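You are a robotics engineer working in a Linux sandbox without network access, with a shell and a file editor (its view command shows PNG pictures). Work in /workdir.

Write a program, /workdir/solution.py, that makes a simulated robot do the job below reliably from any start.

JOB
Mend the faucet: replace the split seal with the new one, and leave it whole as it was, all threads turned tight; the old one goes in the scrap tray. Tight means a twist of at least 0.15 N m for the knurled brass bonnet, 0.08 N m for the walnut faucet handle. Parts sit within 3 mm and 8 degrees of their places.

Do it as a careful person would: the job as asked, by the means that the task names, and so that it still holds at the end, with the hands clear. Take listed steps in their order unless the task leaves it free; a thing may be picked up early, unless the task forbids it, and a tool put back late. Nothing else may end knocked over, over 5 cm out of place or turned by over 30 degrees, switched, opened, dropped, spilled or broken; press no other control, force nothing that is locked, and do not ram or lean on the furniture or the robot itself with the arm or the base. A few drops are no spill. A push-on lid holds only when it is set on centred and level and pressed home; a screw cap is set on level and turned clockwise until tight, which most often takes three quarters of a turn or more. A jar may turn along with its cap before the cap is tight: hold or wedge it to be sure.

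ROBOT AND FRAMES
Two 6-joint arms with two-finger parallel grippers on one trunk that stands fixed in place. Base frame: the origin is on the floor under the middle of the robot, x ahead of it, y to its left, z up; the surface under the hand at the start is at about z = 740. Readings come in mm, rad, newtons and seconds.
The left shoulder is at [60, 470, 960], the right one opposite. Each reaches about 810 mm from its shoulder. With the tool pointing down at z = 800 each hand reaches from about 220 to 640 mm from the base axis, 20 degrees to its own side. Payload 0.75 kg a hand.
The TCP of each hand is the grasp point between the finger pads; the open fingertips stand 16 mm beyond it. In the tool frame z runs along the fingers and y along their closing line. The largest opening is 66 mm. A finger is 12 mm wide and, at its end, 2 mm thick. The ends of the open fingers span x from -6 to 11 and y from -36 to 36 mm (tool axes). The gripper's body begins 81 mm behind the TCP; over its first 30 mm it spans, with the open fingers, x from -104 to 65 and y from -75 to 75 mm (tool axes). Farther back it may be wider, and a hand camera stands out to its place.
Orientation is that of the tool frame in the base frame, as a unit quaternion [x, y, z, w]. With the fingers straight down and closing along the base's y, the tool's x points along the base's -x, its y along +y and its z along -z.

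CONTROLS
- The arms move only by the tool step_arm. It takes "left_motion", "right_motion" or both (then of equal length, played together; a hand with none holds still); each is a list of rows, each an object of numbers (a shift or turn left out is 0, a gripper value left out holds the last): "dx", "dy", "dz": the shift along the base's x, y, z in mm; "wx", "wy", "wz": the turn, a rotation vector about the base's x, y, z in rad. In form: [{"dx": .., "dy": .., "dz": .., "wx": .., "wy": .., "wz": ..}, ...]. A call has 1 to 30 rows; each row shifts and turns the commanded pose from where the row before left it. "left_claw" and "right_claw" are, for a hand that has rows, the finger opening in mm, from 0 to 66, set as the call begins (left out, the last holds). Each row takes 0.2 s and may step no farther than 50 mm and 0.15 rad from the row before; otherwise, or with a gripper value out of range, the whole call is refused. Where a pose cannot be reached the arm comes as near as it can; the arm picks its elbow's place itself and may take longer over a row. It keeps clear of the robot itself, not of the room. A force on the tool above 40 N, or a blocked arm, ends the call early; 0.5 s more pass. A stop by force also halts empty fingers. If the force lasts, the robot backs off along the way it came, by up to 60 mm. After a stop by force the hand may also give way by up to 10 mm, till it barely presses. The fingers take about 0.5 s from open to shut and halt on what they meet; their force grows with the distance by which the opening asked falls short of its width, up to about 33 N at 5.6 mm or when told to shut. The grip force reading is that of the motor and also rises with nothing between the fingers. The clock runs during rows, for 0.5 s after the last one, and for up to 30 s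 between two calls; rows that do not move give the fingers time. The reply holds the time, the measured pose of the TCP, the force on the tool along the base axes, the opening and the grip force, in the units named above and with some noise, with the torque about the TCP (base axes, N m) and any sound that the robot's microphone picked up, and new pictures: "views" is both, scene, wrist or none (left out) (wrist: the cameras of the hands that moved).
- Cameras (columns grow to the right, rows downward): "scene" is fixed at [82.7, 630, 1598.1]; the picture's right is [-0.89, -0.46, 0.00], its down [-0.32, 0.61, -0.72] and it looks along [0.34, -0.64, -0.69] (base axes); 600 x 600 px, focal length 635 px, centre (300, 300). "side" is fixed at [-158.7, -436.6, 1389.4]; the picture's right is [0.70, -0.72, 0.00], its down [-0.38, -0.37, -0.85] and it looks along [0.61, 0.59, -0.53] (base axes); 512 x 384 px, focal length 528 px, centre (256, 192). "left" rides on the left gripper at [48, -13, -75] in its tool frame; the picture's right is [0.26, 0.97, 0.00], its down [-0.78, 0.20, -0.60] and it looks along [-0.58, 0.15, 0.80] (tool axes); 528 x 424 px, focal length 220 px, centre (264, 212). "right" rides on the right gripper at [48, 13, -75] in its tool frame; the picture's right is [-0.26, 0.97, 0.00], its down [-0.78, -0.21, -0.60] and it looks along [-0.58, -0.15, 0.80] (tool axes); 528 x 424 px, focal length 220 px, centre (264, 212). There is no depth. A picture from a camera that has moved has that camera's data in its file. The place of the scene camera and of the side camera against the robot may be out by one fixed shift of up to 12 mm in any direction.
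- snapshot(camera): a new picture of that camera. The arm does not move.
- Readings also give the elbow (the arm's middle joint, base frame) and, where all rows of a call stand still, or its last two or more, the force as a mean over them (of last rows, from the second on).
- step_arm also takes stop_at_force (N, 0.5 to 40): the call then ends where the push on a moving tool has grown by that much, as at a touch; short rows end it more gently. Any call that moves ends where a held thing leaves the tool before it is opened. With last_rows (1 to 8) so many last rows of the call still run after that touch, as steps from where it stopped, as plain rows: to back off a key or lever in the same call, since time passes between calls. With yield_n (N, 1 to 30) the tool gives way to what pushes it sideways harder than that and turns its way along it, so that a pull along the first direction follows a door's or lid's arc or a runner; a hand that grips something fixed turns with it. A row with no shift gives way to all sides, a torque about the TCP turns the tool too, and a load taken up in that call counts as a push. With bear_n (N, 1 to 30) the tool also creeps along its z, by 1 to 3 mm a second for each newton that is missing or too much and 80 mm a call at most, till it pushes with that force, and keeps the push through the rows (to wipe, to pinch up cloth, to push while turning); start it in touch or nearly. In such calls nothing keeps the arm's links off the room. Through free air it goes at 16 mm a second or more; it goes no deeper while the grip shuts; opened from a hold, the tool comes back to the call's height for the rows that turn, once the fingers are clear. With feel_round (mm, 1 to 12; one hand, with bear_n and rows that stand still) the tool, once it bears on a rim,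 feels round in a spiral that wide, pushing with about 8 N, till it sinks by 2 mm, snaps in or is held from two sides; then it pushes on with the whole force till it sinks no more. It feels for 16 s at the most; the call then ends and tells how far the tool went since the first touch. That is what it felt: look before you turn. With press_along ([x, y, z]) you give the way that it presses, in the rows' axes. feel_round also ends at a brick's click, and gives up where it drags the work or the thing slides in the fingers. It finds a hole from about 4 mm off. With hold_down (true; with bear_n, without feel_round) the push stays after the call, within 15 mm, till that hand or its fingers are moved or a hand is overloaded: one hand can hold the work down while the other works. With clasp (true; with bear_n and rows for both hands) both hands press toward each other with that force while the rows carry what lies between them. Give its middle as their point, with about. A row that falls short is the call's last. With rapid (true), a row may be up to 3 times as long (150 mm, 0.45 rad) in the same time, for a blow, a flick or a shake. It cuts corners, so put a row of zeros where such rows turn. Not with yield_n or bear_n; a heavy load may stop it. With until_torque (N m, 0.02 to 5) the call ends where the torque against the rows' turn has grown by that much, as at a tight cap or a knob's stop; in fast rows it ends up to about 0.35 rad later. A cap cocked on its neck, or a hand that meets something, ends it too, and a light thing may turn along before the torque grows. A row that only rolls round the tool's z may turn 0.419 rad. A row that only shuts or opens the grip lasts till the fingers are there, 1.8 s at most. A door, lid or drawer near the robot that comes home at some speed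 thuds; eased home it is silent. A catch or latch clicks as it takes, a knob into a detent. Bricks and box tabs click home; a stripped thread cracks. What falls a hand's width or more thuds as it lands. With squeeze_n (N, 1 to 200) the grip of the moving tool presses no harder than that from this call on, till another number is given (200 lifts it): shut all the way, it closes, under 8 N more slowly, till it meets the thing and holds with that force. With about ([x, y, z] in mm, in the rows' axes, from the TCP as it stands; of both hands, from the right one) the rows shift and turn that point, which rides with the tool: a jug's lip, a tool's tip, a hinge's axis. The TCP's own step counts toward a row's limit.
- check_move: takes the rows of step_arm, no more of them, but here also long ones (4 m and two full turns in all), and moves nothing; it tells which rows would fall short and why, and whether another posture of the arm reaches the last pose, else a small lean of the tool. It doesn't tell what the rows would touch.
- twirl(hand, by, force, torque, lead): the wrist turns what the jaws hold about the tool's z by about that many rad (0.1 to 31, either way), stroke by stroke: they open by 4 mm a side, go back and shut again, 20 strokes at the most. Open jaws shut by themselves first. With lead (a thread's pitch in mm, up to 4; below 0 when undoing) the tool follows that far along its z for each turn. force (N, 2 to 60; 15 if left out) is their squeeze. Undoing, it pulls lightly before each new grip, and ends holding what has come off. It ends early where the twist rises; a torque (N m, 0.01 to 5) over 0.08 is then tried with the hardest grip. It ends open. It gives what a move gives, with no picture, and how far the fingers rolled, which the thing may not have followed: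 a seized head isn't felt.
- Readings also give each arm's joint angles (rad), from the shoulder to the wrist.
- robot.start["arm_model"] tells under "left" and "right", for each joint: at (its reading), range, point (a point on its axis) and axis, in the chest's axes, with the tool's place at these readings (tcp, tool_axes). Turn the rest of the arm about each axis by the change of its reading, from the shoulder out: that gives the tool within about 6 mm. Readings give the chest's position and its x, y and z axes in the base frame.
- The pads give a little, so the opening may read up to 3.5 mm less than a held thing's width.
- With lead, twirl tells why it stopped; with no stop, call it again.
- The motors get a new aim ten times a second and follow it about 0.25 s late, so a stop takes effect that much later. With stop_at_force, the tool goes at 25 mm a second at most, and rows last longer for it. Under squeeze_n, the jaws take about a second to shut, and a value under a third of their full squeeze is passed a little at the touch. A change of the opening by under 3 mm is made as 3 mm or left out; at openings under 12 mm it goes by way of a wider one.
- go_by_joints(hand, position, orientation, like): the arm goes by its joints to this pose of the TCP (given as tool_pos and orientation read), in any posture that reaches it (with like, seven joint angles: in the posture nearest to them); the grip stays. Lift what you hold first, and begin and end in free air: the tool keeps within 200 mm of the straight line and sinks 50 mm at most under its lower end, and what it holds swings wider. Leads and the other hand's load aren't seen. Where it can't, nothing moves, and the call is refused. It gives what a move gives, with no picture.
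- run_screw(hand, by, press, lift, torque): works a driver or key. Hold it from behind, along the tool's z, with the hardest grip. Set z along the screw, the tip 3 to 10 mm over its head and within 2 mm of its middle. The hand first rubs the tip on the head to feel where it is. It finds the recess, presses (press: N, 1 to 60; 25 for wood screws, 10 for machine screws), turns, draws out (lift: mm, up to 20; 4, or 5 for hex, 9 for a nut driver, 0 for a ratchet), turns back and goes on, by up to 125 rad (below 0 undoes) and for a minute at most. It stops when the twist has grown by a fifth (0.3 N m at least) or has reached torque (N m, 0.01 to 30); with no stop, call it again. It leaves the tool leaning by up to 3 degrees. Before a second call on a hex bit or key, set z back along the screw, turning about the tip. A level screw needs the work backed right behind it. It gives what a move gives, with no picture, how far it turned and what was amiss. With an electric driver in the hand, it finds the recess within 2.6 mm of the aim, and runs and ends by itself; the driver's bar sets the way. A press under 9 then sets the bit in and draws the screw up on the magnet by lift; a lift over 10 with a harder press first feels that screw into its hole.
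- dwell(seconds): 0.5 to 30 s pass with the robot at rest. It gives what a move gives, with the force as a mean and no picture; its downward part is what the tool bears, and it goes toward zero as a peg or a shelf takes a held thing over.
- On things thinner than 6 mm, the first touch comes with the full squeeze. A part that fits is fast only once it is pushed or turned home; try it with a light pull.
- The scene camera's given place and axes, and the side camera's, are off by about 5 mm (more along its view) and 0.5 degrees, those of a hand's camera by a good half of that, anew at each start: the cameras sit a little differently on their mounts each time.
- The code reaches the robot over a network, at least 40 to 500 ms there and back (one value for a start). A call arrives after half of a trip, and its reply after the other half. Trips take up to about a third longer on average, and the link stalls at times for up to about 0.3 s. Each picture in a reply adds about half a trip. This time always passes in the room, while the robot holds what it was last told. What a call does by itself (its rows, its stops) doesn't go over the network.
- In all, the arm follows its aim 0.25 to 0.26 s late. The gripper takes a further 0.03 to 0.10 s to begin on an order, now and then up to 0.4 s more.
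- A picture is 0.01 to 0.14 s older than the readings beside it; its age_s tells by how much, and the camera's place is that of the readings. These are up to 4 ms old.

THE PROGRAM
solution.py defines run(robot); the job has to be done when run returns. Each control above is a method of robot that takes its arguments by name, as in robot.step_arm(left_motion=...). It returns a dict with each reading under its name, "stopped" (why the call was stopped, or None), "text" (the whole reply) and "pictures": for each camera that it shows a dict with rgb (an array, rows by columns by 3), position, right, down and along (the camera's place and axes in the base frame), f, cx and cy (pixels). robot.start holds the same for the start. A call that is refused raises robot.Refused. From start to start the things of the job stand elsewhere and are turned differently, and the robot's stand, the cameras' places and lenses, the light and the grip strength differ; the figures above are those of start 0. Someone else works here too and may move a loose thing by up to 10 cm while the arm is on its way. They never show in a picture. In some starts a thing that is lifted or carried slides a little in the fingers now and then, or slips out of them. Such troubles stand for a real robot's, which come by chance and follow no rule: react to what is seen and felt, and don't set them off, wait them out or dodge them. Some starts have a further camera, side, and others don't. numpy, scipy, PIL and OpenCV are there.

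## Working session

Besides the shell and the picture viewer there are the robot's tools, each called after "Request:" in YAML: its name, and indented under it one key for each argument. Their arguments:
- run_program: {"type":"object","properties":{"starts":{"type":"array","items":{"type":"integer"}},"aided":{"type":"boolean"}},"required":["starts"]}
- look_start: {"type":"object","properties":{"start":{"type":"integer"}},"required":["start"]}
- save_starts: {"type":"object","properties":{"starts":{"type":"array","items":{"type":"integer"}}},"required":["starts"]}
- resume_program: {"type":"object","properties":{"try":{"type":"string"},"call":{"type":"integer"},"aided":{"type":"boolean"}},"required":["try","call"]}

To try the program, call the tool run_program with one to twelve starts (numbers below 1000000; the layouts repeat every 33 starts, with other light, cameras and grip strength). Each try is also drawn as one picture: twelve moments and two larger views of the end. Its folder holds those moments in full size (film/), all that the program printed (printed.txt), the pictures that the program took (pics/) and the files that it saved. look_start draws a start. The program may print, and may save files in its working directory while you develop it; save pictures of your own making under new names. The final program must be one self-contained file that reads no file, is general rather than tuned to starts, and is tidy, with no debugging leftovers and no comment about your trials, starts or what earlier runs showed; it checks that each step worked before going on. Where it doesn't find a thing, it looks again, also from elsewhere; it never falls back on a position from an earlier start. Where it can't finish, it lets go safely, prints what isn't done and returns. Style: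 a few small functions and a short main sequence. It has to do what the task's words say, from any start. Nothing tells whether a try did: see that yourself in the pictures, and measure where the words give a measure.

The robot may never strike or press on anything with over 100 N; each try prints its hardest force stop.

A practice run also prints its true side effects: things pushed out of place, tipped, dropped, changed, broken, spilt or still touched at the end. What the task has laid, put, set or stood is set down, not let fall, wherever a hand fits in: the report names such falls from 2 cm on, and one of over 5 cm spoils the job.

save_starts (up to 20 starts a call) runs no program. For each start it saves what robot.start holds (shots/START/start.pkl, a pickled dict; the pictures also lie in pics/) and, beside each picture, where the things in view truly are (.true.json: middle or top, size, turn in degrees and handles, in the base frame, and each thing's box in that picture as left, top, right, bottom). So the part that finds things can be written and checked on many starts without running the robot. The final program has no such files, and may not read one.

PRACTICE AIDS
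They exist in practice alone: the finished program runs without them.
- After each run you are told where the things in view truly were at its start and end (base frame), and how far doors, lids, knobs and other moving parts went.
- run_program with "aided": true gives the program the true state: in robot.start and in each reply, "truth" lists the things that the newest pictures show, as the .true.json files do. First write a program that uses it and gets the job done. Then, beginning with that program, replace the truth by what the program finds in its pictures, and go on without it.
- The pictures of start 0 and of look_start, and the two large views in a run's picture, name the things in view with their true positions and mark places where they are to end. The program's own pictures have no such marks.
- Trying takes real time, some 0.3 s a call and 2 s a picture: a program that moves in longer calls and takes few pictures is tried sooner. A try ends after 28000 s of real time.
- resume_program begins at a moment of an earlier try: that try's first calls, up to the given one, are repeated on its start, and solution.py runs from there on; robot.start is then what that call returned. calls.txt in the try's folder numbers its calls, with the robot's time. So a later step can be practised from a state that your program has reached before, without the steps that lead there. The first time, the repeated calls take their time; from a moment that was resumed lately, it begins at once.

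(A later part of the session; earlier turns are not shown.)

Request:
run_program:
  starts: [3,21,1,24,13,30,6,25]
  aided: true

```text
start 3: the program ran to its end; ended at 101 s after 46 calls; force stops 1, the hardest at 53 N; side effects: none; picture: runs/009_start3/film.png
truly, at the start (base frame, mm): new seal middle [279.0, -37.0, 744.0], turned -103.0 degrees; knurled brass bonnet middle [370.0, 60.0, 845.0], turned -90.0 degrees; walnut faucet handle middle [370.0, 60.0, 908.0], turned -90.0 degrees; scrap top [371.0, -173.0, 744.0], turned 35.0 degrees; scrap tray middle [371.0, -173.0, 753.0], turned 35.0 degrees; leaflet middle [585.0, 152.0, 873.0], turned -86.0 degrees; peg board middle [328.0, 342.0, 751.0], turned -110.0 degrees
truly, at the end (base frame, mm): new seal middle [279.0, -37.0, 744.0], turned -103.0 degrees; knurled brass bonnet middle [370.0, 60.0, 845.0], turned -90.0 degrees; walnut faucet handle middle [370.0, 60.0, 909.0], turned -90.0 degrees; scrap top [371.0, -173.0, 744.0], turned 35.0 degrees; scrap tray middle [371.0, -173.0, 753.0], turned 35.0 degrees; peg board middle [328.0, 342.0, 751.0], turned -110.0 degrees
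.3 0.6 0.7] F [8.2, -4.1, -0.2] q [0.401, -0.379, 0.0, 2.138, -0.002, 1.395, -0.511] w 66.0 
l go [ 300.  350. 1000.] err [-21.7  27.7   4.9] [0.3 0.6 0.7] F [7.9, -3.5, 0.8] q [0.401, -0.379, 0.0, 2.138, -0.002, 1.395, -0.511] w 66.0 
l go [ 300.  350. 1000.] err [-22.4  28.6   4.9] [0.4 0.7 0.7] F [4.2, -2.2, -0.1] q [0.398, -0.379, 0.0, 2.138, 0.0, 1.398, -0.515] w 45.1 
l go [ 300.  350. 1000.] err [-22.6  28.3   5. ] [0.1 0.7 0.6] F [7.3, -3.6, 2.1] q [0.396, -0.379, 0.0, 2.138, 0.002, 1.398, -0.517] w 29.9 
l go [ 300.  350. 1000.] err [-22.5  29.1   5. ] [0.4 0.8 0.6] F [3.2, -1.8, -1.6] q [0.396, -0.38, 0.0, 2.138, -0.002, 1.4, -0.517] w 20.0 
l go [ 300.  350. 1000.] err [-22.8  28.6   5. ] [0.3 0.8 0.5] F [4.7, -2.1, 1.8] q [0.396, -0.379, 0.0, 2.138, 0.002, 1.4, -0.518] w 0.0 
l go [ 300.  350. 1000.] err [-23.1  28.4   5.2] [0.2 0.8 0.4] F [4.7, -2.5, 1.6] q [0.398, -0.382, 0.0, 2.138, 0.003, 1.4, -0.52] w 66.0 
l go [ 250.  450. 1050.] err [-22.4  26.9   3.3] [0.  1.1 0.7] F [1.6, -0.9, -6.8] q [-0.04, -0.627, 0.0, 2.147, -0.002, 1.642, -0.951] w 66.0 
r go [ 302.3  -55.7 1000. ] err [-4.6 -4.5 -1.5] [-1.4  0.6 -0.2] F [-6.6, -12.5, -3.1] q [1.047, 0.246, 0.0, 1.471, -0.005, 1.19, 0.009] w 66.0 
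r go [302.3 -55.7 900. ] err [-2.8 -0.1  2.9] [-0.7  0.3  0.2] F [0.4, 3.6, 4.2] q [1.047, 0.342, 0.0, 1.662, -0.003, 0.888, 0.005] w 66.0 
r go [327.6 -12.5 900. ] err [-4.2 -3.9 -2.8] [-1.2  0.5  0.1] F [-7.9, -12.5, -1.6] q [1.045, 0.497, 0.0, 1.426, -0.003, 0.977, 0.003] w 66.0 
r go [284.4  12.7 900. ] err [-4.  -4.2 -1.1] [-1.1  0.6  0.3] F [-6.4, -14.0, -1.2] q [1.148, 0.504, 0.0, 1.41, -0.031, 0.99, 0.117] w 66.0 
r go [370.7 -37.8 900. ] err [-1.7 -3.9 -1.4] [-1.   0.7 -0.1] F [1.3, 3.0, 2.4] q [0.937, 0.508, 0.0, 1.405, 0.028, 0.99, -0.117] w 66.0 
r go [327.6 -12.5 900. ] err [-4.5 -4.4 -2.1] [-0.8  0.7  0.4] F [-9.8, -16.1, -1.4] q [1.044, 0.674, 0.0, 1.096, 0.003, 1.391, -0.007] w 66.0 
r go [ 330. -300. 1000.] err [-0.6  2.2  2. ] [-0.4  1.   0.1] F [8.8, 6.2, 1.3] q [0.567, -0.098, 0.0, 1.88, 0.002, 1.377, -0.478] w 66.0 
r go [ 330. -300. 1000.] err [-0.6  2.2  2. ] [-0.4  1.   0.1] F [9.8, 6.7, 1.8] q [0.567, -0.098, 0.0, 1.88, 0.002, 1.377, -0.478] w 66.0 
r go [ 330. -300. 1000.] err [-1.2  1.7  1.4] [-0.4  1.   0.1] F [9.1, 7.3, 1.9] q [0.567, -0.099, 0.0, 1.883, 0.002, 1.377, -0.478] w 29.9 
r go [ 330. -300. 1000.] err [-1.   1.7  1.4] [-0.4  1.   0.1] F [0.7, -0.2, 0.3] q [0.567, -0.101, 0.0, 1.883, 0.002, 1.377, -0.478] w 66.0

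start 21: the program ran to its end; ended at 95 s after 46 calls; force stops 1, the hardest at 68 N; side effects: none; picture: runs/009_start21/film.png
truly, at the start (base frame, mm): new seal middle [372.0, -111.0, 744.0], turned 10.0 degrees; knurled brass bonnet middle [420.0, 10.0, 845.0], turned -90.0 degrees; walnut faucet handle middle [420.0, 10.0, 908.0], turned -90.0 degrees; scrap top [331.0, -226.0, 744.0], turned -148.0 degrees; scrap tray middle [331.0, -226.0, 753.0], turned -148.0 degrees; peg board middle [341.0, 253.0, 751.0], turned -104.0 degrees
truly, at the end (base frame, mm): new seal middle [372.0, -111.0, 744.0], turned 10.0 degrees; knurled brass bonnet middle [420.0, 10.0, 845.0], turned -90.0 degrees; walnut faucet handle middle [420.0, 10.0, 908.0], turned -90.0 degrees; scrap top [331.0, -226.0, 744.0], turned -148.0 degrees; scrap tray middle [331.0, -226.0, 753.0], turned -148.0 degrees; peg board middle [341.0, 253.0, 751.0], turned -104.0 degrees
-23.5  25.5   8. ] [0.4 0.8 0.6] F [8.8, -4.2, 2.8] q [0.412, -0.38, 0.0, 2.128, 0.0, 1.408, -0.485] w 65.9 
l go [ 300.  350. 1000.] err [-23.5  25.5   8. ] [0.4 0.8 0.6] F [8.8, -4.6, 1.6] q [0.412, -0.38, 0.0, 2.129, 0.0, 1.408, -0.485] w 65.9 
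l go [ 300.  350. 1000.] err [-24.5  26.1   7.9] [0.6 1.1 0.6] F [6.5, -1.9, 0.7] q [0.412, -0.38, 0.0, 2.129, -0.002, 1.414, -0.485] w 44.9 
l go [ 300.  350. 1000.] err [-24.   27.1   8. ] [0.4 1.1 0.5] F [6.9, -4.1, 2.1] q [0.407, -0.38, 0.0, 2.129, 0.0, 1.414, -0.492] w 30.0 
l go [ 300.  350. 1000.] err [-24.3  26.9   8.5] [0.3 1.  0.5] F [9.1, -4.3, 3.5] q [0.407, -0.382, 0.0, 2.129, 0.002, 1.414, -0.494] w 20.0 
l go [ 300.  350. 1000.] err [-24.5  27.3   8.1] [0.5 1.  1. ] F [8.8, -3.2, 3.7] q [0.407, -0.382, 0.0, 2.131, -0.002, 1.414, -0.483] w 0.0 
l go [ 300.  350. 1000.] err [-24.5  27.2   8.1] [0.4 1.1 0.8] F [6.8, -3.2, 2.8] q [0.407, -0.382, 0.0, 2.131, 0.0, 1.414, -0.489] w 65.8 
l go [ 250.  450. 1050.] err [-25.9  26.1   5.8] [-0.2  1.4  0.9] F [1.2, -0.2, -5.7] q [-0.04, -0.637, 0.0, 2.145, 0.002, 1.658, -0.934] w 65.8 
r go [ 348.  -86. 1000.] err [ 0.7 -3.1 -1.5] [-1.1  0.9 -0.2] F [-4.4, -6.5, -0.8] q [0.922, 0.258, 0.0, 1.454, 0.002, 1.192, -0.003] w 65.9 
r go [348. -86. 900.] err [ 0.7 -1.1  3.4] [-0.4  0.3 -0.1] F [1.6, 1.0, 5.4] q [0.925, 0.344, 0.0, 1.658, 0.0, 0.887, -0.003] w 65.9 
r go [378. -46. 900.] err [-2.  -2.8 -2.9] [-0.9  0.6 -0. ] F [-9.1, -11.5, -1.6] q [0.927, 0.503, 0.0, 1.421, 0.002, 0.976, -0.002] w 65.9 
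r go [338. -16. 900.] err [-4.3 -1.  -4.4] [-0.8  0.6  0.3] F [-8.0, -12.3, -0.8] q [1.037, 0.513, 0.0, 1.407, -0.031, 0.979, 0.117] w 65.9 
r go [418. -76. 900.] err [-2.  -4.3 -5.9] [-1.   0.8  0. ] F [-4.4, -4.7, -0.2] q [0.82, 0.513, 0.0, 1.412, 0.03, 0.979, -0.12] w 65.9 
r go [378. -46. 900.] err [-2.6 -2.3 -2.1] [-0.9  0.5  0.6] F [-11.3, -15.7, -1.8] q [0.929, 0.682, 0.0, 1.08, -0.002, 1.396, -0.009] w 65.9 
r go [ 330. -300. 1000.] err [1.1 2.2 1.3] [-0.6  0.9  0.1] F [8.9, 6.7, 0.4] q [0.565, -0.093, 0.0, 1.876, -0.002, 1.377, -0.363] w 65.9 
r go [ 330. -300. 1000.] err [1.  2.2 1.2] [-0.6  0.9  0.1] F [10.5, 5.7, 1.0] q [0.565, -0.093, 0.0, 1.876, -0.002, 1.377, -0.363] w 65.9 
r go [ 330. -300. 1000.] err [0.  1.5 1.3] [-0.7  1.2  0.1] F [5.5, 4.2, -2.5] q [0.565, -0.093, 0.0, 1.876, -0.002, 1.384, -0.363] w 30.0 
r go [ 330. -300. 1000.] err [-0.1  1.4  1.5] [-0.7  1.2  0.1] F [10.4, 5.9, 2.5] q [0.565, -0.093, 0.0, 1.876, -0.002, 1.384, -0.363] w 65.9

start 1: the program ran to its end; ended at 88 s after 47 calls; force stops 1, the hardest at 63 N; side effects: none; picture: runs/009_start1/film.png
truly, at the start (base frame, mm): new seal middle [325.0, -98.0, 744.0], turned -137.0 degrees; knurled brass bonnet middle [420.0, 110.0, 845.0], turned -90.0 degrees; walnut faucet handle middle [420.0, 110.0, 908.0], turned -90.0 degrees; scrap top [449.0, -129.0, 744.0], turned 75.0 degrees; scrap tray middle [449.0, -129.0, 753.0], turned 75.0 degrees; peg board middle [336.0, 338.0, 751.0], turned -56.0 degrees
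truly, at the end (base frame, mm): new seal middle [325.0, -98.0, 744.0], turned -137.0 degrees; knurled brass bonnet middle [420.0, 110.0, 845.0], turned -90.0 degrees; walnut faucet handle middle [420.0, 110.0, 908.0], turned -90.0 degrees; scrap top [449.0, -129.0, 744.0], turned 75.0 degrees; scrap tray middle [449.0, -129.0, 753.0], turned 75.0 degrees; peg board middle [336.0, 338.0, 751.0], turned -56.0 degrees
, -4.1, 2.6] q [0.433, -0.356, 0.0, 2.121, 0.003, 1.389, -0.358] w 65.9 
l go [ 300.  350. 1000.] err [-20.   17.7   4.7] [ 0.1  0.8 -0.2] F [5.9, -2.4, -0.3] q [0.433, -0.356, 0.0, 2.121, 0.003, 1.393, -0.358] w 45.1 
l go [ 300.  350. 1000.] err [-20.   17.8   4.7] [ 0.1  0.8 -0.2] F [8.2, -4.2, 0.9] q [0.433, -0.356, 0.0, 2.119, 0.003, 1.393, -0.358] w 30.1 
l go [ 300.  350. 1000.] err [-20.1  18.6   4.4] [-0.   0.9 -0.3] F [8.8, -4.2, 2.1] q [0.428, -0.36, 0.0, 2.122, 0.005, 1.391, -0.365] w 19.8 
l go [ 300.  350. 1000.] err [-20.6  18.9   4.5] [ 0.1  0.9 -0.3] F [3.0, -1.4, -1.3] q [0.428, -0.36, 0.0, 2.122, 0.005, 1.395, -0.365] w 0.0 
l go [ 300.  350. 1000.] err [-20.7  18.7   4.4] [ 0.2  0.9 -0.3] F [8.3, -3.3, 1.5] q [0.431, -0.36, 0.0, 2.122, 0.002, 1.395, -0.36] w 65.9 
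l go [ 250.  450. 1050.] err [-21.2  20.5   2.7] [-0.2  1.2 -0.2] F [-0.9, -0.8, -6.6] q [-0.007, -0.621, 0.0, 2.147, 0.002, 1.639, -0.796] w 65.9 
r go [ 313.1  -62.2 1000. ] err [-0.4 -2.   1. ] [-1.2  0.7  0. ] F [-6.6, -10.9, -2.8] q [1.014, 0.257, 0.0, 1.449, 0.0, 1.201, -0.003] w 65.9 
r go [313.1 -62.2 900. ] err [ 0.8 -1.   7.5] [-0.5  0.1  0.2] F [1.1, 1.9, 5.0] q [1.012, 0.337, 0.0, 1.655, -0.002, 0.897, -0.005] w 65.9 
r go [339.5 -19.7 900. ] err [-0.9 -5.1  1.5] [-0.9  0.4  0.2] F [-7.8, -13.1, -0.6] q [1.012, 0.494, 0.0, 1.421, 0.0, 0.984, -0.007] w 65.9 
r go [297.    6.7 900. ] err [-1.  -4.1  1. ] [-1.   0.4  0.6] F [-6.1, -11.4, -1.3] q [1.117, 0.504, 0.0, 1.401, -0.03, 0.995, 0.103] w 65.9 
r go [382.  -46.1 900. ] err [-0.1 -2.8  0.8] [-1.   0.5  0.3] F [-10.3, -11.2, -1.3] q [0.909, 0.511, 0.0, 1.391, 0.028, 0.997, -0.124] w 65.9 
r go [339.5 -19.7 900. ] err [ 0.5 -2.2  2.1] [-0.8  0.9  0.4] F [-5.6, -10.1, -0.1] q [1.011, 0.689, 0.0, 1.056, 0.005, 1.417, -0.012] w 65.9 
r go [355.3   5.8 950. ] err [  1.3  -0.9 -12.8] [-2.1  1.3  0.3] F [10.8, 19.2, 0.1] q [1.012, 0.541, 0.0, 1.225, 0.003, 1.07, -0.012] w 65.9 
r go [ 330. -300. 1000.] err [3.5 3.6 1.7] [-0.1  1.  -0. ] F [9.6, 7.3, 1.1] q [0.562, -0.086, 0.0, 1.866, 0.005, 1.377, -0.456] w 65.9 
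r go [ 330. -300. 1000.] err [3.4 3.5 1.7] [-0.1  1.   0.1] F [9.2, 6.1, 0.7] q [0.562, -0.086, 0.0, 1.866, 0.005, 1.377, -0.457] w 65.9 
r go [ 330. -300. 1000.] err [2.4 2.9 1.8] [-0.4  1.4  0.3] F [10.6, 7.5, 2.3] q [0.562, -0.086, 0.0, 1.866, 0.005, 1.384, -0.459] w 30.1 
r go [ 330. -300. 1000.] err [2.4 2.8 1.8] [-0.4  1.4  0.3] F [9.7, 7.7, 2.2] q [0.562, -0.086, 0.0, 1.868, 0.005, 1.384, -0.461] w 65.9

start 24: the program ran to its end; ended at 107 s after 47 calls; force stops 1, the hardest at 61 N; side effects: none; picture: runs/009_start24/film.png
truly, at the start (base frame, mm): new seal middle [388.0, 3.0, 744.0], turned 4.0 degrees; knurled brass bonnet middle [470.0, 60.0, 845.0], turned -90.0 degrees; walnut faucet handle middle [470.0, 60.0, 908.0], turned -90.0 degrees; scrap top [433.0, -97.0, 744.0], turned 88.0 degrees; scrap tray middle [433.0, -97.0, 753.0], turned 88.0 degrees
truly, at the end (base frame, mm): new seal middle [388.0, 3.0, 744.0], turned 4.0 degrees; knurled brass bonnet middle [470.0, 60.0, 845.0], turned -90.0 degrees; walnut faucet handle middle [470.0, 60.0, 909.0], turned -88.0 degrees; scrap top [433.0, -97.0, 744.0], turned 88.0 degrees; scrap tray middle [433.0, -97.0, 753.0], turned 88.0 degrees
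9.2, -5.3, 2.7] q [0.419, -0.379, 0.0, 2.126, 0.003, 1.41, -0.37] w 66.1 
l go [ 300.  350. 1000.] err [-24.8  23.2   8.4] [ 0.2  0.9 -0.2] F [9.8, -5.0, 1.7] q [0.419, -0.38, 0.0, 2.128, 0.003, 1.412, -0.37] w 45.1 
l go [ 300.  350. 1000.] err [-25.   23.5   8.2] [ 0.3  1.  -0.2] F [9.1, -4.1, 2.5] q [0.419, -0.38, 0.0, 2.128, 0.002, 1.412, -0.37] w 30.1 
l go [ 300.  350. 1000.] err [-25.2  23.7   7.9] [ 0.3  1.  -0.2] F [8.7, -3.3, 2.6] q [0.419, -0.38, 0.0, 2.129, 0.002, 1.412, -0.37] w 19.9 
l go [ 300.  350. 1000.] err [-25.2  23.8   7.9] [ 0.3  1.1 -0.2] F [5.6, -2.9, -0.1] q [0.419, -0.38, 0.0, 2.129, 0.002, 1.412, -0.37] w 0.0 
l go [ 300.  350. 1000.] err [-25.3  24.1   7.8] [ 0.4  1.  -0.2] F [5.8, -1.6, -1.6] q [0.419, -0.38, 0.0, 2.129, 0.0, 1.414, -0.37] w 65.8 
l go [ 250.  450. 1050.] err [-27.2  23.9   5.3] [ 0.1  1.6 -0.2] F [1.6, -1.1, -7.4] q [-0.019, -0.639, 0.0, 2.149, -0.003, 1.66, -0.81] w 65.8 
r go [ 353.7  -90.3 1000. ] err [-1. -5. -1.] [-1.5  1.   0. ] F [-8.4, -10.6, -2.7] q [0.908, 0.251, 0.0, 1.461, 0.0, 1.197, -0.005] w 66.1 
r go [353.7 -90.3 900. ] err [ 1.3 -1.6  5.7] [-0.6  0.4 -0. ] F [1.9, 2.6, 6.5] q [0.908, 0.342, 0.0, 1.651, 0.0, 0.899, -0.005] w 66.1 
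r go [384.3 -50.8 900. ] err [-0.9 -4.5  0.1] [-1.   0.7  0.1] F [-10.7, -12.4, -1.4] q [0.909, 0.499, 0.0, 1.415, 0.0, 0.99, -0.007] w 66.1 
r go [344.7 -20.2 900. ] err [-3.7 -3.4 -0.8] [-1.   0.8  0.5] F [-8.2, -14.0, -1.2] q [1.018, 0.506, 0.0, 1.405, -0.028, 0.993, 0.108] w 66.1 
r go [423.8 -81.4 900. ] err [-3.2 -3.1 -0.8] [-1.   0.8  0.1] F [-10.9, -10.2, -2.5] q [0.81, 0.508, 0.0, 1.401, 0.028, 0.995, -0.117] w 66.1 
r go [384.3 -50.8 900. ] err [-4.1 -1.6  0.6] [-0.7  0.7  0.6] F [-13.0, -15.9, -1.8] q [0.916, 0.681, 0.0, 1.077, 0.002, 1.403, -0.009] w 66.1 
r go [402.6 -27.1 950. ] err [ -2.2  -0.2 -12.4] [-1.9  1.5  0.4] F [13.0, 17.8, 0.3] q [0.915, 0.536, 0.0, 1.236, 0.003, 1.065, -0.007] w 66.1 
r go [ 330. -300. 1000.] err [-0.9  2.4  2.5] [-0.1  0.8  0.2] F [10.5, 7.1, 1.6] q [0.567, -0.101, 0.0, 1.881, 0.003, 1.375, -0.351] w 66.1 
r go [ 330. -300. 1000.] err [-0.9  2.4  2.4] [-0.1  0.8  0.2] F [9.5, 7.3, 1.4] q [0.567, -0.101, 0.0, 1.881, 0.003, 1.375, -0.351] w 66.1 
r go [ 330. -300. 1000.] err [-1.7  0.7  2.4] [-0.5  1.3  0.3] F [0.6, 2.0, -3.4] q [0.564, -0.101, 0.0, 1.881, 0.003, 1.384, -0.354] w 30.1 
r go [ 330. -300. 1000.] err [-1.7  0.7  2.4] [-0.5  1.3  0.4] F [7.6, 5.4, 2.1] q [0.564, -0.101, 0.0, 1.881, 0.003, 1.384, -0.356] w 66.1

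start 13: the program ran to its end; ended at 95 s after 47 calls; force stops 1, the hardest at 56 N; side effects: none; picture: runs/009_start13/film.png
truly, at the start (base frame, mm): new seal middle [311.0, -34.0, 744.0], turned -20.0 degrees; knurled brass bonnet middle [420.0, 110.0, 845.0], turned -90.0 degrees; walnut faucet handle middle [420.0, 110.0, 908.0], turned -90.0 degrees; scrap top [462.0, -85.0, 744.0], turned -101.0 degrees; scrap tray middle [462.0, -85.0, 753.0], turned -101.0 degrees; peg board middle [423.0, 397.0, 751.0], turned -72.0 degrees
truly, at the end (base frame, mm): new seal middle [311.0, -34.0, 744.0], turned -20.0 degrees; knurled brass bonnet middle [420.0, 110.0, 845.0], turned -90.0 degrees; walnut faucet handle middle [420.0, 110.0, 908.0], turned -90.0 degrees; scrap top [462.0, -85.0, 744.0], turned -101.0 degrees; scrap tray middle [462.0, -85.0, 753.0], turned -101.0 degrees; peg board middle [423.0, 397.0, 751.0], turned -72.0 degrees
] [ 0.5  0.9 -0. ] F [8.7, -3.8, 2.1] q [0.414, -0.379, 0.0, 2.136, -0.002, 1.403, -0.372] w 66.1 
l go [ 300.  350. 1000.] err [-24.8  25.9   4.7] [ 0.4  1.1 -0. ] F [8.7, -4.1, 2.8] q [0.414, -0.379, 0.0, 2.138, 0.0, 1.403, -0.372] w 45.0 
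l go [ 300.  350. 1000.] err [-24.5  26.4   4.7] [0.4 1.  0.1] F [7.0, -4.4, 2.1] q [0.41, -0.379, 0.0, 2.138, 0.0, 1.403, -0.375] w 30.1 
l go [ 300.  350. 1000.] err [-25.   26.5   4.8] [ 0.3  1.1 -0. ] F [8.5, -4.7, 2.4] q [0.408, -0.38, 0.0, 2.14, 0.002, 1.403, -0.377] w 20.0 
l go [ 300.  350. 1000.] err [-25.   26.6   4.8] [0.8 0.9 0.1] F [7.2, -1.4, 0.3] q [0.414, -0.38, 0.0, 2.14, -0.005, 1.403, -0.37] w 0.0 
l go [ 300.  350. 1000.] err [-25.1  26.3   4.8] [0.7 1.  0.1] F [4.6, -2.3, -1.2] q [0.414, -0.38, 0.0, 2.14, -0.003, 1.403, -0.37] w 65.9 
l go [ 250.  450. 1050.] err [-24.9  26.6   2.8] [0.1 1.6 0.1] F [0.8, -0.6, -8.0] q [-0.035, -0.63, 0.0, 2.15, -0.003, 1.649, -0.819] w 65.9 
r go [ 313.1  -62.2 1000. ] err [-1.6 -2.9 -2. ] [-1.3  0.9 -0.1] F [-6.5, -11.0, -3.4] q [1.014, 0.257, 0.0, 1.457, 0.0, 1.194, -0.002] w 66.1 
r go [313.1 -62.2 900. ] err [-0.7 -0.7  6.3] [-0.8  0.5  0.2] F [0.9, 2.2, 4.6] q [1.016, 0.342, 0.0, 1.649, 0.0, 0.904, -0.003] w 66.1 
r go [339.5 -19.7 900. ] err [-2.3 -4.  -0.6] [-1.2  0.8  0.2] F [-8.0, -13.4, -1.2] q [1.014, 0.501, 0.0, 1.412, 0.0, 0.993, -0.005] w 66.1 
r go [297.    6.7 900. ] err [-2.  -4.4  0. ] [-1.2  0.8  0.4] F [-7.0, -14.4, -1.6] q [1.117, 0.508, 0.0, 1.398, -0.026, 1.002, 0.105] w 66.1 
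r go [382.  -46.1 900. ] err [-2.  -4.5 -0.7] [-1.3  0.7  0.2] F [-9.6, -12.2, -1.3] q [0.909, 0.51, 0.0, 1.4, 0.03, 1.0, -0.12] w 66.1 
r go [339.5 -19.7 900. ] err [-2.7 -2.8 -1. ] [-0.9  0.9  0.4] F [-10.5, -17.1, -2.9] q [1.016, 0.686, 0.0, 1.073, 0.005, 1.405, -0.009] w 66.1 
r go [355.3   5.8 950. ] err [ -0.1  -0.3 -12.7] [-2.   1.5  0.5] F [12.4, 18.1, 1.1] q [1.012, 0.541, 0.0, 1.227, 0.007, 1.07, -0.012] w 66.1 
r go [ 330. -300. 1000.] err [2.7 0.6 0.3] [-0.5  1.1 -0. ] F [11.5, 6.8, 0.7] q [0.557, -0.089, 0.0, 1.876, 0.003, 1.375, -0.459] w 66.1 
r go [ 330. -300. 1000.] err [2.5 0.4 0.5] [-0.5  1.1 -0. ] F [9.8, 6.9, 1.1] q [0.557, -0.091, 0.0, 1.876, 0.003, 1.375, -0.459] w 66.1 
r go [ 330. -300. 1000.] err [ 1.9 -0.2 -0.2] [-0.5  1.2  0.5] F [7.7, 5.8, 0.1] q [0.557, -0.093, 0.0, 1.88, 0.003, 1.375, -0.469] w 30.1 
r go [ 330. -300. 1000.] err [ 2.1 -0.4 -0.1] [-0.5  1.1  0.4] F [8.4, 4.9, -0.7] q [0.555, -0.093, 0.0, 1.88, 0.003, 1.375, -0.469] w 66.1

start 30: the program ran to its end; ended at 93 s after 46 calls; force stops 1, the hardest at 58 N; side effects: none; picture: runs/009_start30/film.png
truly, at the start (base frame, mm): new seal middle [294.0, -89.0, 744.0], turned -156.0 degrees; knurled brass bonnet middle [420.0, 10.0, 845.0], turned -90.0 degrees; walnut faucet handle middle [420.0, 10.0, 908.0], turned -90.0 degrees; scrap top [420.0, -202.0, 744.0], turned 0.0 degrees; peg board middle [326.0, 209.0, 751.0], turned -119.0 degrees; scrap tray middle [420.0, -202.0, 753.0], turned 0.0 degrees
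truly, at the end (base frame, mm): new seal middle [294.0, -89.0, 744.0], turned -156.0 degrees; knurled brass bonnet middle [420.0, 10.0, 845.0], turned -90.0 degrees; walnut faucet handle middle [420.0, 10.0, 908.0], turned -90.0 degrees; scrap top [420.0, -202.0, 744.0], turned 0.0 degrees; scrap tray middle [420.0, -202.0, 753.0], turned 0.0 degrees; peg board middle [326.0, 209.0, 751.0], turned -119.0 degrees
.5  1.  -0.7] F [8.0, -3.7, 1.0] q [0.386, -0.401, 0.0, 2.133, -0.002, 1.433, -0.532] w 65.9 
l go [ 300.  350. 1000.] err [-27.5  33.9  11.9] [ 0.5  1.  -0.7] F [8.8, -3.6, 1.2] q [0.386, -0.401, 0.0, 2.133, -0.002, 1.433, -0.532] w 65.9 
l go [ 300.  350. 1000.] err [-27.7  34.   11.9] [ 0.6  1.1 -0.7] F [6.7, -3.8, 0.9] q [0.386, -0.401, 0.0, 2.133, -0.002, 1.433, -0.532] w 44.9 
l go [ 300.  350. 1000.] err [-29.   34.9  11.6] [ 0.6  1.1 -0.7] F [8.1, -4.6, 3.6] q [0.386, -0.407, 0.0, 2.138, -0.002, 1.433, -0.532] w 30.0 
l go [ 300.  350. 1000.] err [-29.   35.1  11.5] [ 0.6  1.1 -0.7] F [3.7, -2.6, 0.8] q [0.386, -0.407, 0.0, 2.138, -0.002, 1.433, -0.532] w 19.9 
l go [ 300.  350. 1000.] err [-29.5  35.4  11.3] [ 0.7  1.1 -0.7] F [7.9, -3.4, 3.2] q [0.386, -0.408, 0.0, 2.14, -0.003, 1.433, -0.532] w 0.0 
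l go [ 300.  350. 1000.] err [-29.2  35.4  11.5] [ 0.6  1.1 -0.7] F [5.0, -2.4, 1.0] q [0.382, -0.408, 0.0, 2.14, 0.0, 1.433, -0.536] w 65.9 
l go [ 250.  450. 1050.] err [-28.1  33.3   7.9] [ 0.2  1.4 -0.5] F [0.9, -0.3, -6.9] q [-0.075, -0.642, 0.0, 2.14, -0.005, 1.669, -0.993] w 65.9 
r go [ 348.  -86. 1000.] err [ 1.  -1.5  0. ] [-1.1  1.  -0.1] F [-5.7, -8.3, -0.6] q [0.922, 0.264, 0.0, 1.442, 0.005, 1.201, -0.003] w 65.9 
r go [348. -86. 900.] err [ 1.4 -2.5  5.5] [-0.4  0.4  0.2] F [0.9, 0.7, 5.3] q [0.92, 0.34, 0.0, 1.656, 0.005, 0.894, -0.014] w 65.9 
r go [378. -46. 900.] err [-0.3 -4.5  1.3] [-0.8  0.7  0.3] F [-8.9, -11.3, -0.5] q [0.922, 0.497, 0.0, 1.414, 0.005, 0.99, -0.014] w 65.9 
r go [338. -16. 900.] err [-0.7 -4.2  2.4] [-0.8  0.9  0.4] F [-7.2, -13.1, -0.7] q [1.025, 0.504, 0.0, 1.396, -0.023, 1.002, 0.099] w 65.9 
r go [418. -76. 900.] err [-1.6 -4.2  1.6] [-0.9  0.8  0.1] F [-7.5, -7.8, -1.8] q [0.819, 0.506, 0.0, 1.398, 0.035, 1.0, -0.126] w 65.9 
r go [378. -46. 900.] err [-3.5 -1.6  1.4] [-0.6  0.7  0.5] F [-10.2, -13.7, -1.2] q [0.93, 0.681, 0.0, 1.075, 0.003, 1.403, -0.009] w 65.9 
r go [ 330. -300. 1000.] err [1.5 1.6 4.5] [-0.3  1.1  0.3] F [9.2, 6.7, 1.4] q [0.56, -0.093, 0.0, 1.866, 0.005, 1.389, -0.374] w 65.9 
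r go [ 330. -300. 1000.] err [1.4 1.6 4.5] [-0.3  1.1  0.3] F [9.5, 6.2, 0.4] q [0.56, -0.093, 0.0, 1.866, 0.005, 1.389, -0.374] w 65.9 
r go [ 330. -300. 1000.] err [1.4 0.8 4.7] [-0.6  1.2  0.3] F [8.8, 6.0, -0.9] q [0.56, -0.094, 0.0, 1.866, 0.002, 1.393, -0.374] w 30.0 
r go [ 330. -300. 1000.] err [1.4 0.8 4.7] [-0.6  1.2  0.3] F [-2.4, 0.0, -2.0] q [0.56, -0.094, 0.0, 1.866, 0.002, 1.393, -0.374] w 65.9

start 6: the program ran to its end; ended at 88 s after 46 calls; force stops 1, the hardest at 58 N; side effects: none; picture: runs/009_start6/film.png
truly, at the start (base frame, mm): new seal middle [278.0, -106.0, 744.0], turned -47.0 degrees; knurled brass bonnet middle [370.0, 60.0, 845.0], turned -90.0 degrees; walnut faucet handle middle [370.0, 60.0, 908.0], turned -90.0 degrees; scrap top [385.0, -91.0, 744.0], turned 134.0 degrees; peg board middle [313.0, 290.0, 751.0], turned -118.0 degrees; scrap tray middle [385.0, -91.0, 753.0], turned 134.0 degrees
truly, at the end (base frame, mm): new seal middle [278.0, -106.0, 744.0], turned -47.0 degrees; knurled brass bonnet middle [370.0, 60.0, 845.0], turned -90.0 degrees; walnut faucet handle middle [370.0, 60.0, 908.0], turned -90.0 degrees; scrap top [385.0, -91.0, 744.0], turned 134.0 degrees; scrap tray middle [385.0, -91.0, 753.0], turned 134.0 degrees; peg board middle [313.0, 290.0, 751.0], turned -118.0 degrees
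.5] q [0.405, -0.353, 0.0, 2.119, 0.003, 1.395, -0.524] w 66.1 
l go [ 300.  350. 1000.] err [-17.2  23.5   4.5] [ 0.3  1.  -0.3] F [8.1, -3.5, 2.3] q [0.405, -0.353, 0.0, 2.119, 0.003, 1.395, -0.524] w 66.1 
l go [ 300.  350. 1000.] err [-16.9  24.7   4.2] [ 0.5  1.  -0.3] F [7.3, -2.7, 2.2] q [0.405, -0.353, 0.0, 2.119, -0.002, 1.395, -0.525] w 44.9 
l go [ 300.  350. 1000.] err [-17.8  24.8   4.1] [ 0.6  1.2 -0.3] F [4.9, -2.9, -0.7] q [0.405, -0.353, 0.0, 2.119, -0.002, 1.398, -0.525] w 29.9 
l go [ 300.  350. 1000.] err [-17.8  25.    4.4] [ 0.6  1.1 -0.3] F [7.1, -4.7, 1.9] q [0.403, -0.354, 0.0, 2.119, 0.0, 1.398, -0.527] w 20.0 
l go [ 300.  350. 1000.] err [-18.3  25.6   3.7] [ 0.5  1.2 -0.5] F [5.9, -2.8, 2.6] q [0.401, -0.354, 0.0, 2.122, 0.0, 1.398, -0.531] w 0.0 
l go [ 300.  350. 1000.] err [-18.4  25.3   3.7] [ 0.4  1.3 -0.6] F [5.3, -2.4, 1.5] q [0.401, -0.354, 0.0, 2.122, 0.002, 1.398, -0.532] w 65.8 
l go [ 250.  450. 1050.] err [-16.8  24.8   2.8] [-0.2  1.6 -0.5] F [1.5, -1.0, -6.9] q [-0.031, -0.602, 0.0, 2.135, 0.002, 1.639, -0.965] w 65.8 
r go [ 302.3  -55.7 1000. ] err [-0.8 -0.7  1.6] [-1.4  0.4  0.1] F [-4.5, -7.0, -1.4] q [1.045, 0.26, 0.0, 1.442, -0.007, 1.204, 0.0] w 66.1 
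r go [302.3 -55.7 900. ] err [ 1.2 -0.8  7.6] [-0.5  0.1  0.5] F [0.6, 1.5, 5.5] q [1.038, 0.339, 0.0, 1.651, -0.002, 0.899, -0.012] w 66.1 
r go [327.6 -12.5 900. ] err [ 0.3 -3.6  2.5] [-0.9  0.4  0.5] F [-6.6, -12.1, -0.6] q [1.038, 0.497, 0.0, 1.408, -0.002, 0.993, -0.012] w 66.1 
r go [284.4  12.7 900. ] err [-1.1 -2.   2.8] [-1.   0.4  0.7] F [-6.6, -13.7, -0.7] q [1.145, 0.508, 0.0, 1.389, -0.03, 1.002, 0.103] w 66.1 
r go [370.7 -37.8 900. ] err [-1.2 -4.1  0.1] [-1.   0.5  0.3] F [-8.2, -11.1, -0.8] q [0.935, 0.506, 0.0, 1.403, 0.03, 0.991, -0.124] w 66.1 
r go [327.6 -12.5 900. ] err [-2.8 -0.8  3.4] [-1.2  0.7  0.6] F [-9.1, -15.0, -1.2] q [1.045, 0.689, 0.0, 1.051, 0.0, 1.426, -0.007] w 66.1 
r go [ 330. -300. 1000.] err [0.3 4.6 1.8] [-0.8  1.   0.4] F [10.8, 6.9, 0.5] q [0.576, -0.089, 0.0, 1.869, -0.003, 1.382, -0.475] w 66.1 
r go [ 330. -300. 1000.] err [0.2 4.6 1.8] [-0.8  1.   0.5] F [9.2, 6.7, 0.0] q [0.576, -0.089, 0.0, 1.871, -0.003, 1.382, -0.475] w 66.1 
r go [ 330. -300. 1000.] err [-0.2  4.3  1.9] [-0.8  1.   0.5] F [9.2, 6.4, 0.7] q [0.576, -0.091, 0.0, 1.873, -0.003, 1.382, -0.475] w 29.9 
r go [ 330. -300. 1000.] err [-0.2  4.2  1.9] [-0.9  0.8  0.5] F [8.2, 5.1, -0.5] q [0.576, -0.091, 0.0, 1.873, -0.005, 1.382, -0.475] w 66.1

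start 25: the program ran to its end; ended at 104 s after 46 calls; force stops 1, the hardest at 59 N; side effects: none; picture: runs/009_start25/film.png
truly, at the start (base frame, mm): new seal middle [286.0, 19.0, 744.0], turned 35.0 degrees; knurled brass bonnet middle [370.0, 60.0, 845.0], turned -90.0 degrees; walnut faucet handle middle [370.0, 60.0, 908.0], turned -90.0 degrees; scrap top [395.0, -99.0, 744.0], turned -144.0 degrees; scrap tray middle [395.0, -99.0, 753.0], turned -144.0 degrees; peg board middle [362.0, 288.0, 751.0], turned -117.0 degrees
truly, at the end (base frame, mm): new seal middle [286.0, 19.0, 744.0], turned 35.0 degrees; knurled brass bonnet middle [370.0, 60.0, 845.0], turned -90.0 degrees; walnut faucet handle middle [370.0, 60.0, 908.0], turned -90.0 degrees; scrap top [395.0, -99.0, 744.0], turned -144.0 degrees; scrap tray middle [395.0, -99.0, 753.0], turned -144.0 degrees; peg board middle [362.0, 288.0, 751.0], turned -117.0 degrees
 1.7] q [0.407, -0.368, 0.0, 2.124, -0.003, 1.405, -0.518] w 65.9 
l go [ 300.  350. 1000.] err [-20.6  25.8   6.8] [ 0.6  0.9 -0.1] F [7.8, -3.9, 1.2] q [0.407, -0.368, 0.0, 2.124, -0.003, 1.405, -0.518] w 65.9 
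l go [ 300.  350. 1000.] err [-20.7  25.9   6.8] [ 0.6  0.9 -0.1] F [7.7, -4.0, 0.5] q [0.407, -0.368, 0.0, 2.124, -0.003, 1.405, -0.518] w 45.1 
l go [ 300.  350. 1000.] err [-20.9  25.9   6.8] [ 0.6  0.9 -0.1] F [7.0, -4.8, 0.0] q [0.407, -0.368, 0.0, 2.124, -0.003, 1.407, -0.518] w 30.0 
l go [ 300.  350. 1000.] err [-21.   26.    6.8] [ 0.6  1.1 -0.1] F [8.1, -3.6, 1.3] q [0.407, -0.368, 0.0, 2.124, -0.003, 1.407, -0.518] w 20.0 
l go [ 300.  350. 1000.] err [-21.   26.    6.6] [ 0.6  1.1 -0.1] F [7.1, -4.3, 2.4] q [0.407, -0.368, 0.0, 2.124, -0.003, 1.408, -0.518] w 0.0 
l go [ 300.  350. 1000.] err [-21.6  26.4   6.7] [ 0.5  1.2 -0.1] F [8.1, -4.2, 1.5] q [0.405, -0.37, 0.0, 2.124, 0.002, 1.41, -0.522] w 65.9 
l go [ 250.  450. 1050.] err [-22.7  26.2   4.8] [-0.1  1.4 -0.1] F [1.8, -0.6, -6.6] q [-0.037, -0.625, 0.0, 2.14, -0.002, 1.651, -0.962] w 65.9 
r go [ 302.3  -55.7 1000. ] err [-1.  -2.6 -0.6] [-1.3  0.5 -0. ] F [-6.0, -10.4, -2.9] q [1.042, 0.255, 0.0, 1.456, -0.005, 1.196, 0.002] w 65.9 
r go [302.3 -55.7 900. ] err [ 0.3 -0.5  5.6] [-0.6  0.1  0. ] F [0.5, 1.8, 5.4] q [1.042, 0.342, 0.0, 1.655, -0.005, 0.895, 0.002] w 65.9 
r go [327.6 -12.5 900. ] err [-1.7 -4.2  0.7] [-1.   0.4 -0. ] F [-6.0, -12.4, -0.7] q [1.042, 0.496, 0.0, 1.417, -0.005, 0.986, 0.0] w 65.9 
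r go [284.4  12.7 900. ] err [-3.7 -2.9 -0.3] [-1.   0.4  0.2] F [-6.4, -13.3, -1.4] q [1.15, 0.506, 0.0, 1.403, -0.033, 0.993, 0.117] w 65.9 
r go [370.7 -37.8 900. ] err [-1.6 -3.2 -0.6] [-1.   0.5  0. ] F [-9.2, -10.9, -1.0] q [0.937, 0.508, 0.0, 1.401, 0.026, 0.991, -0.117] w 65.9 
r go [327.6 -12.5 900. ] err [-3.6 -1.9 -0.2] [-1.1  0.5  0.6] F [-9.2, -15.5, -1.1] q [1.045, 0.684, 0.0, 1.073, -0.002, 1.405, -0.007] w 65.9 
r go [ 330. -300. 1000.] err [0.3 2.5 1.4] [-0.5  0.9  0.2] F [9.0, 6.5, 0.5] q [0.567, -0.094, 0.0, 1.878, 0.0, 1.377, -0.476] w 65.9 
r go [ 330. -300. 1000.] err [0.3 2.5 1.4] [-0.5  0.9  0.2] F [9.6, 5.5, 1.3] q [0.567, -0.094, 0.0, 1.878, 0.0, 1.377, -0.476] w 65.9 
r go [ 330. -300. 1000.] err [0.1 2.1 1.4] [-0.7  0.9  0.2] F [9.4, 6.2, 0.0] q [0.567, -0.094, 0.0, 1.878, -0.002, 1.379, -0.476] w 30.0 
r go [ 330. -300. 1000.] err [-0.3  2.4  1.3] [-0.5  1.2  0.2] F [8.3, 6.8, -0.1] q [0.567, -0.094, 0.0, 1.878, 0.002, 1.379, -0.478] w 65.9
```

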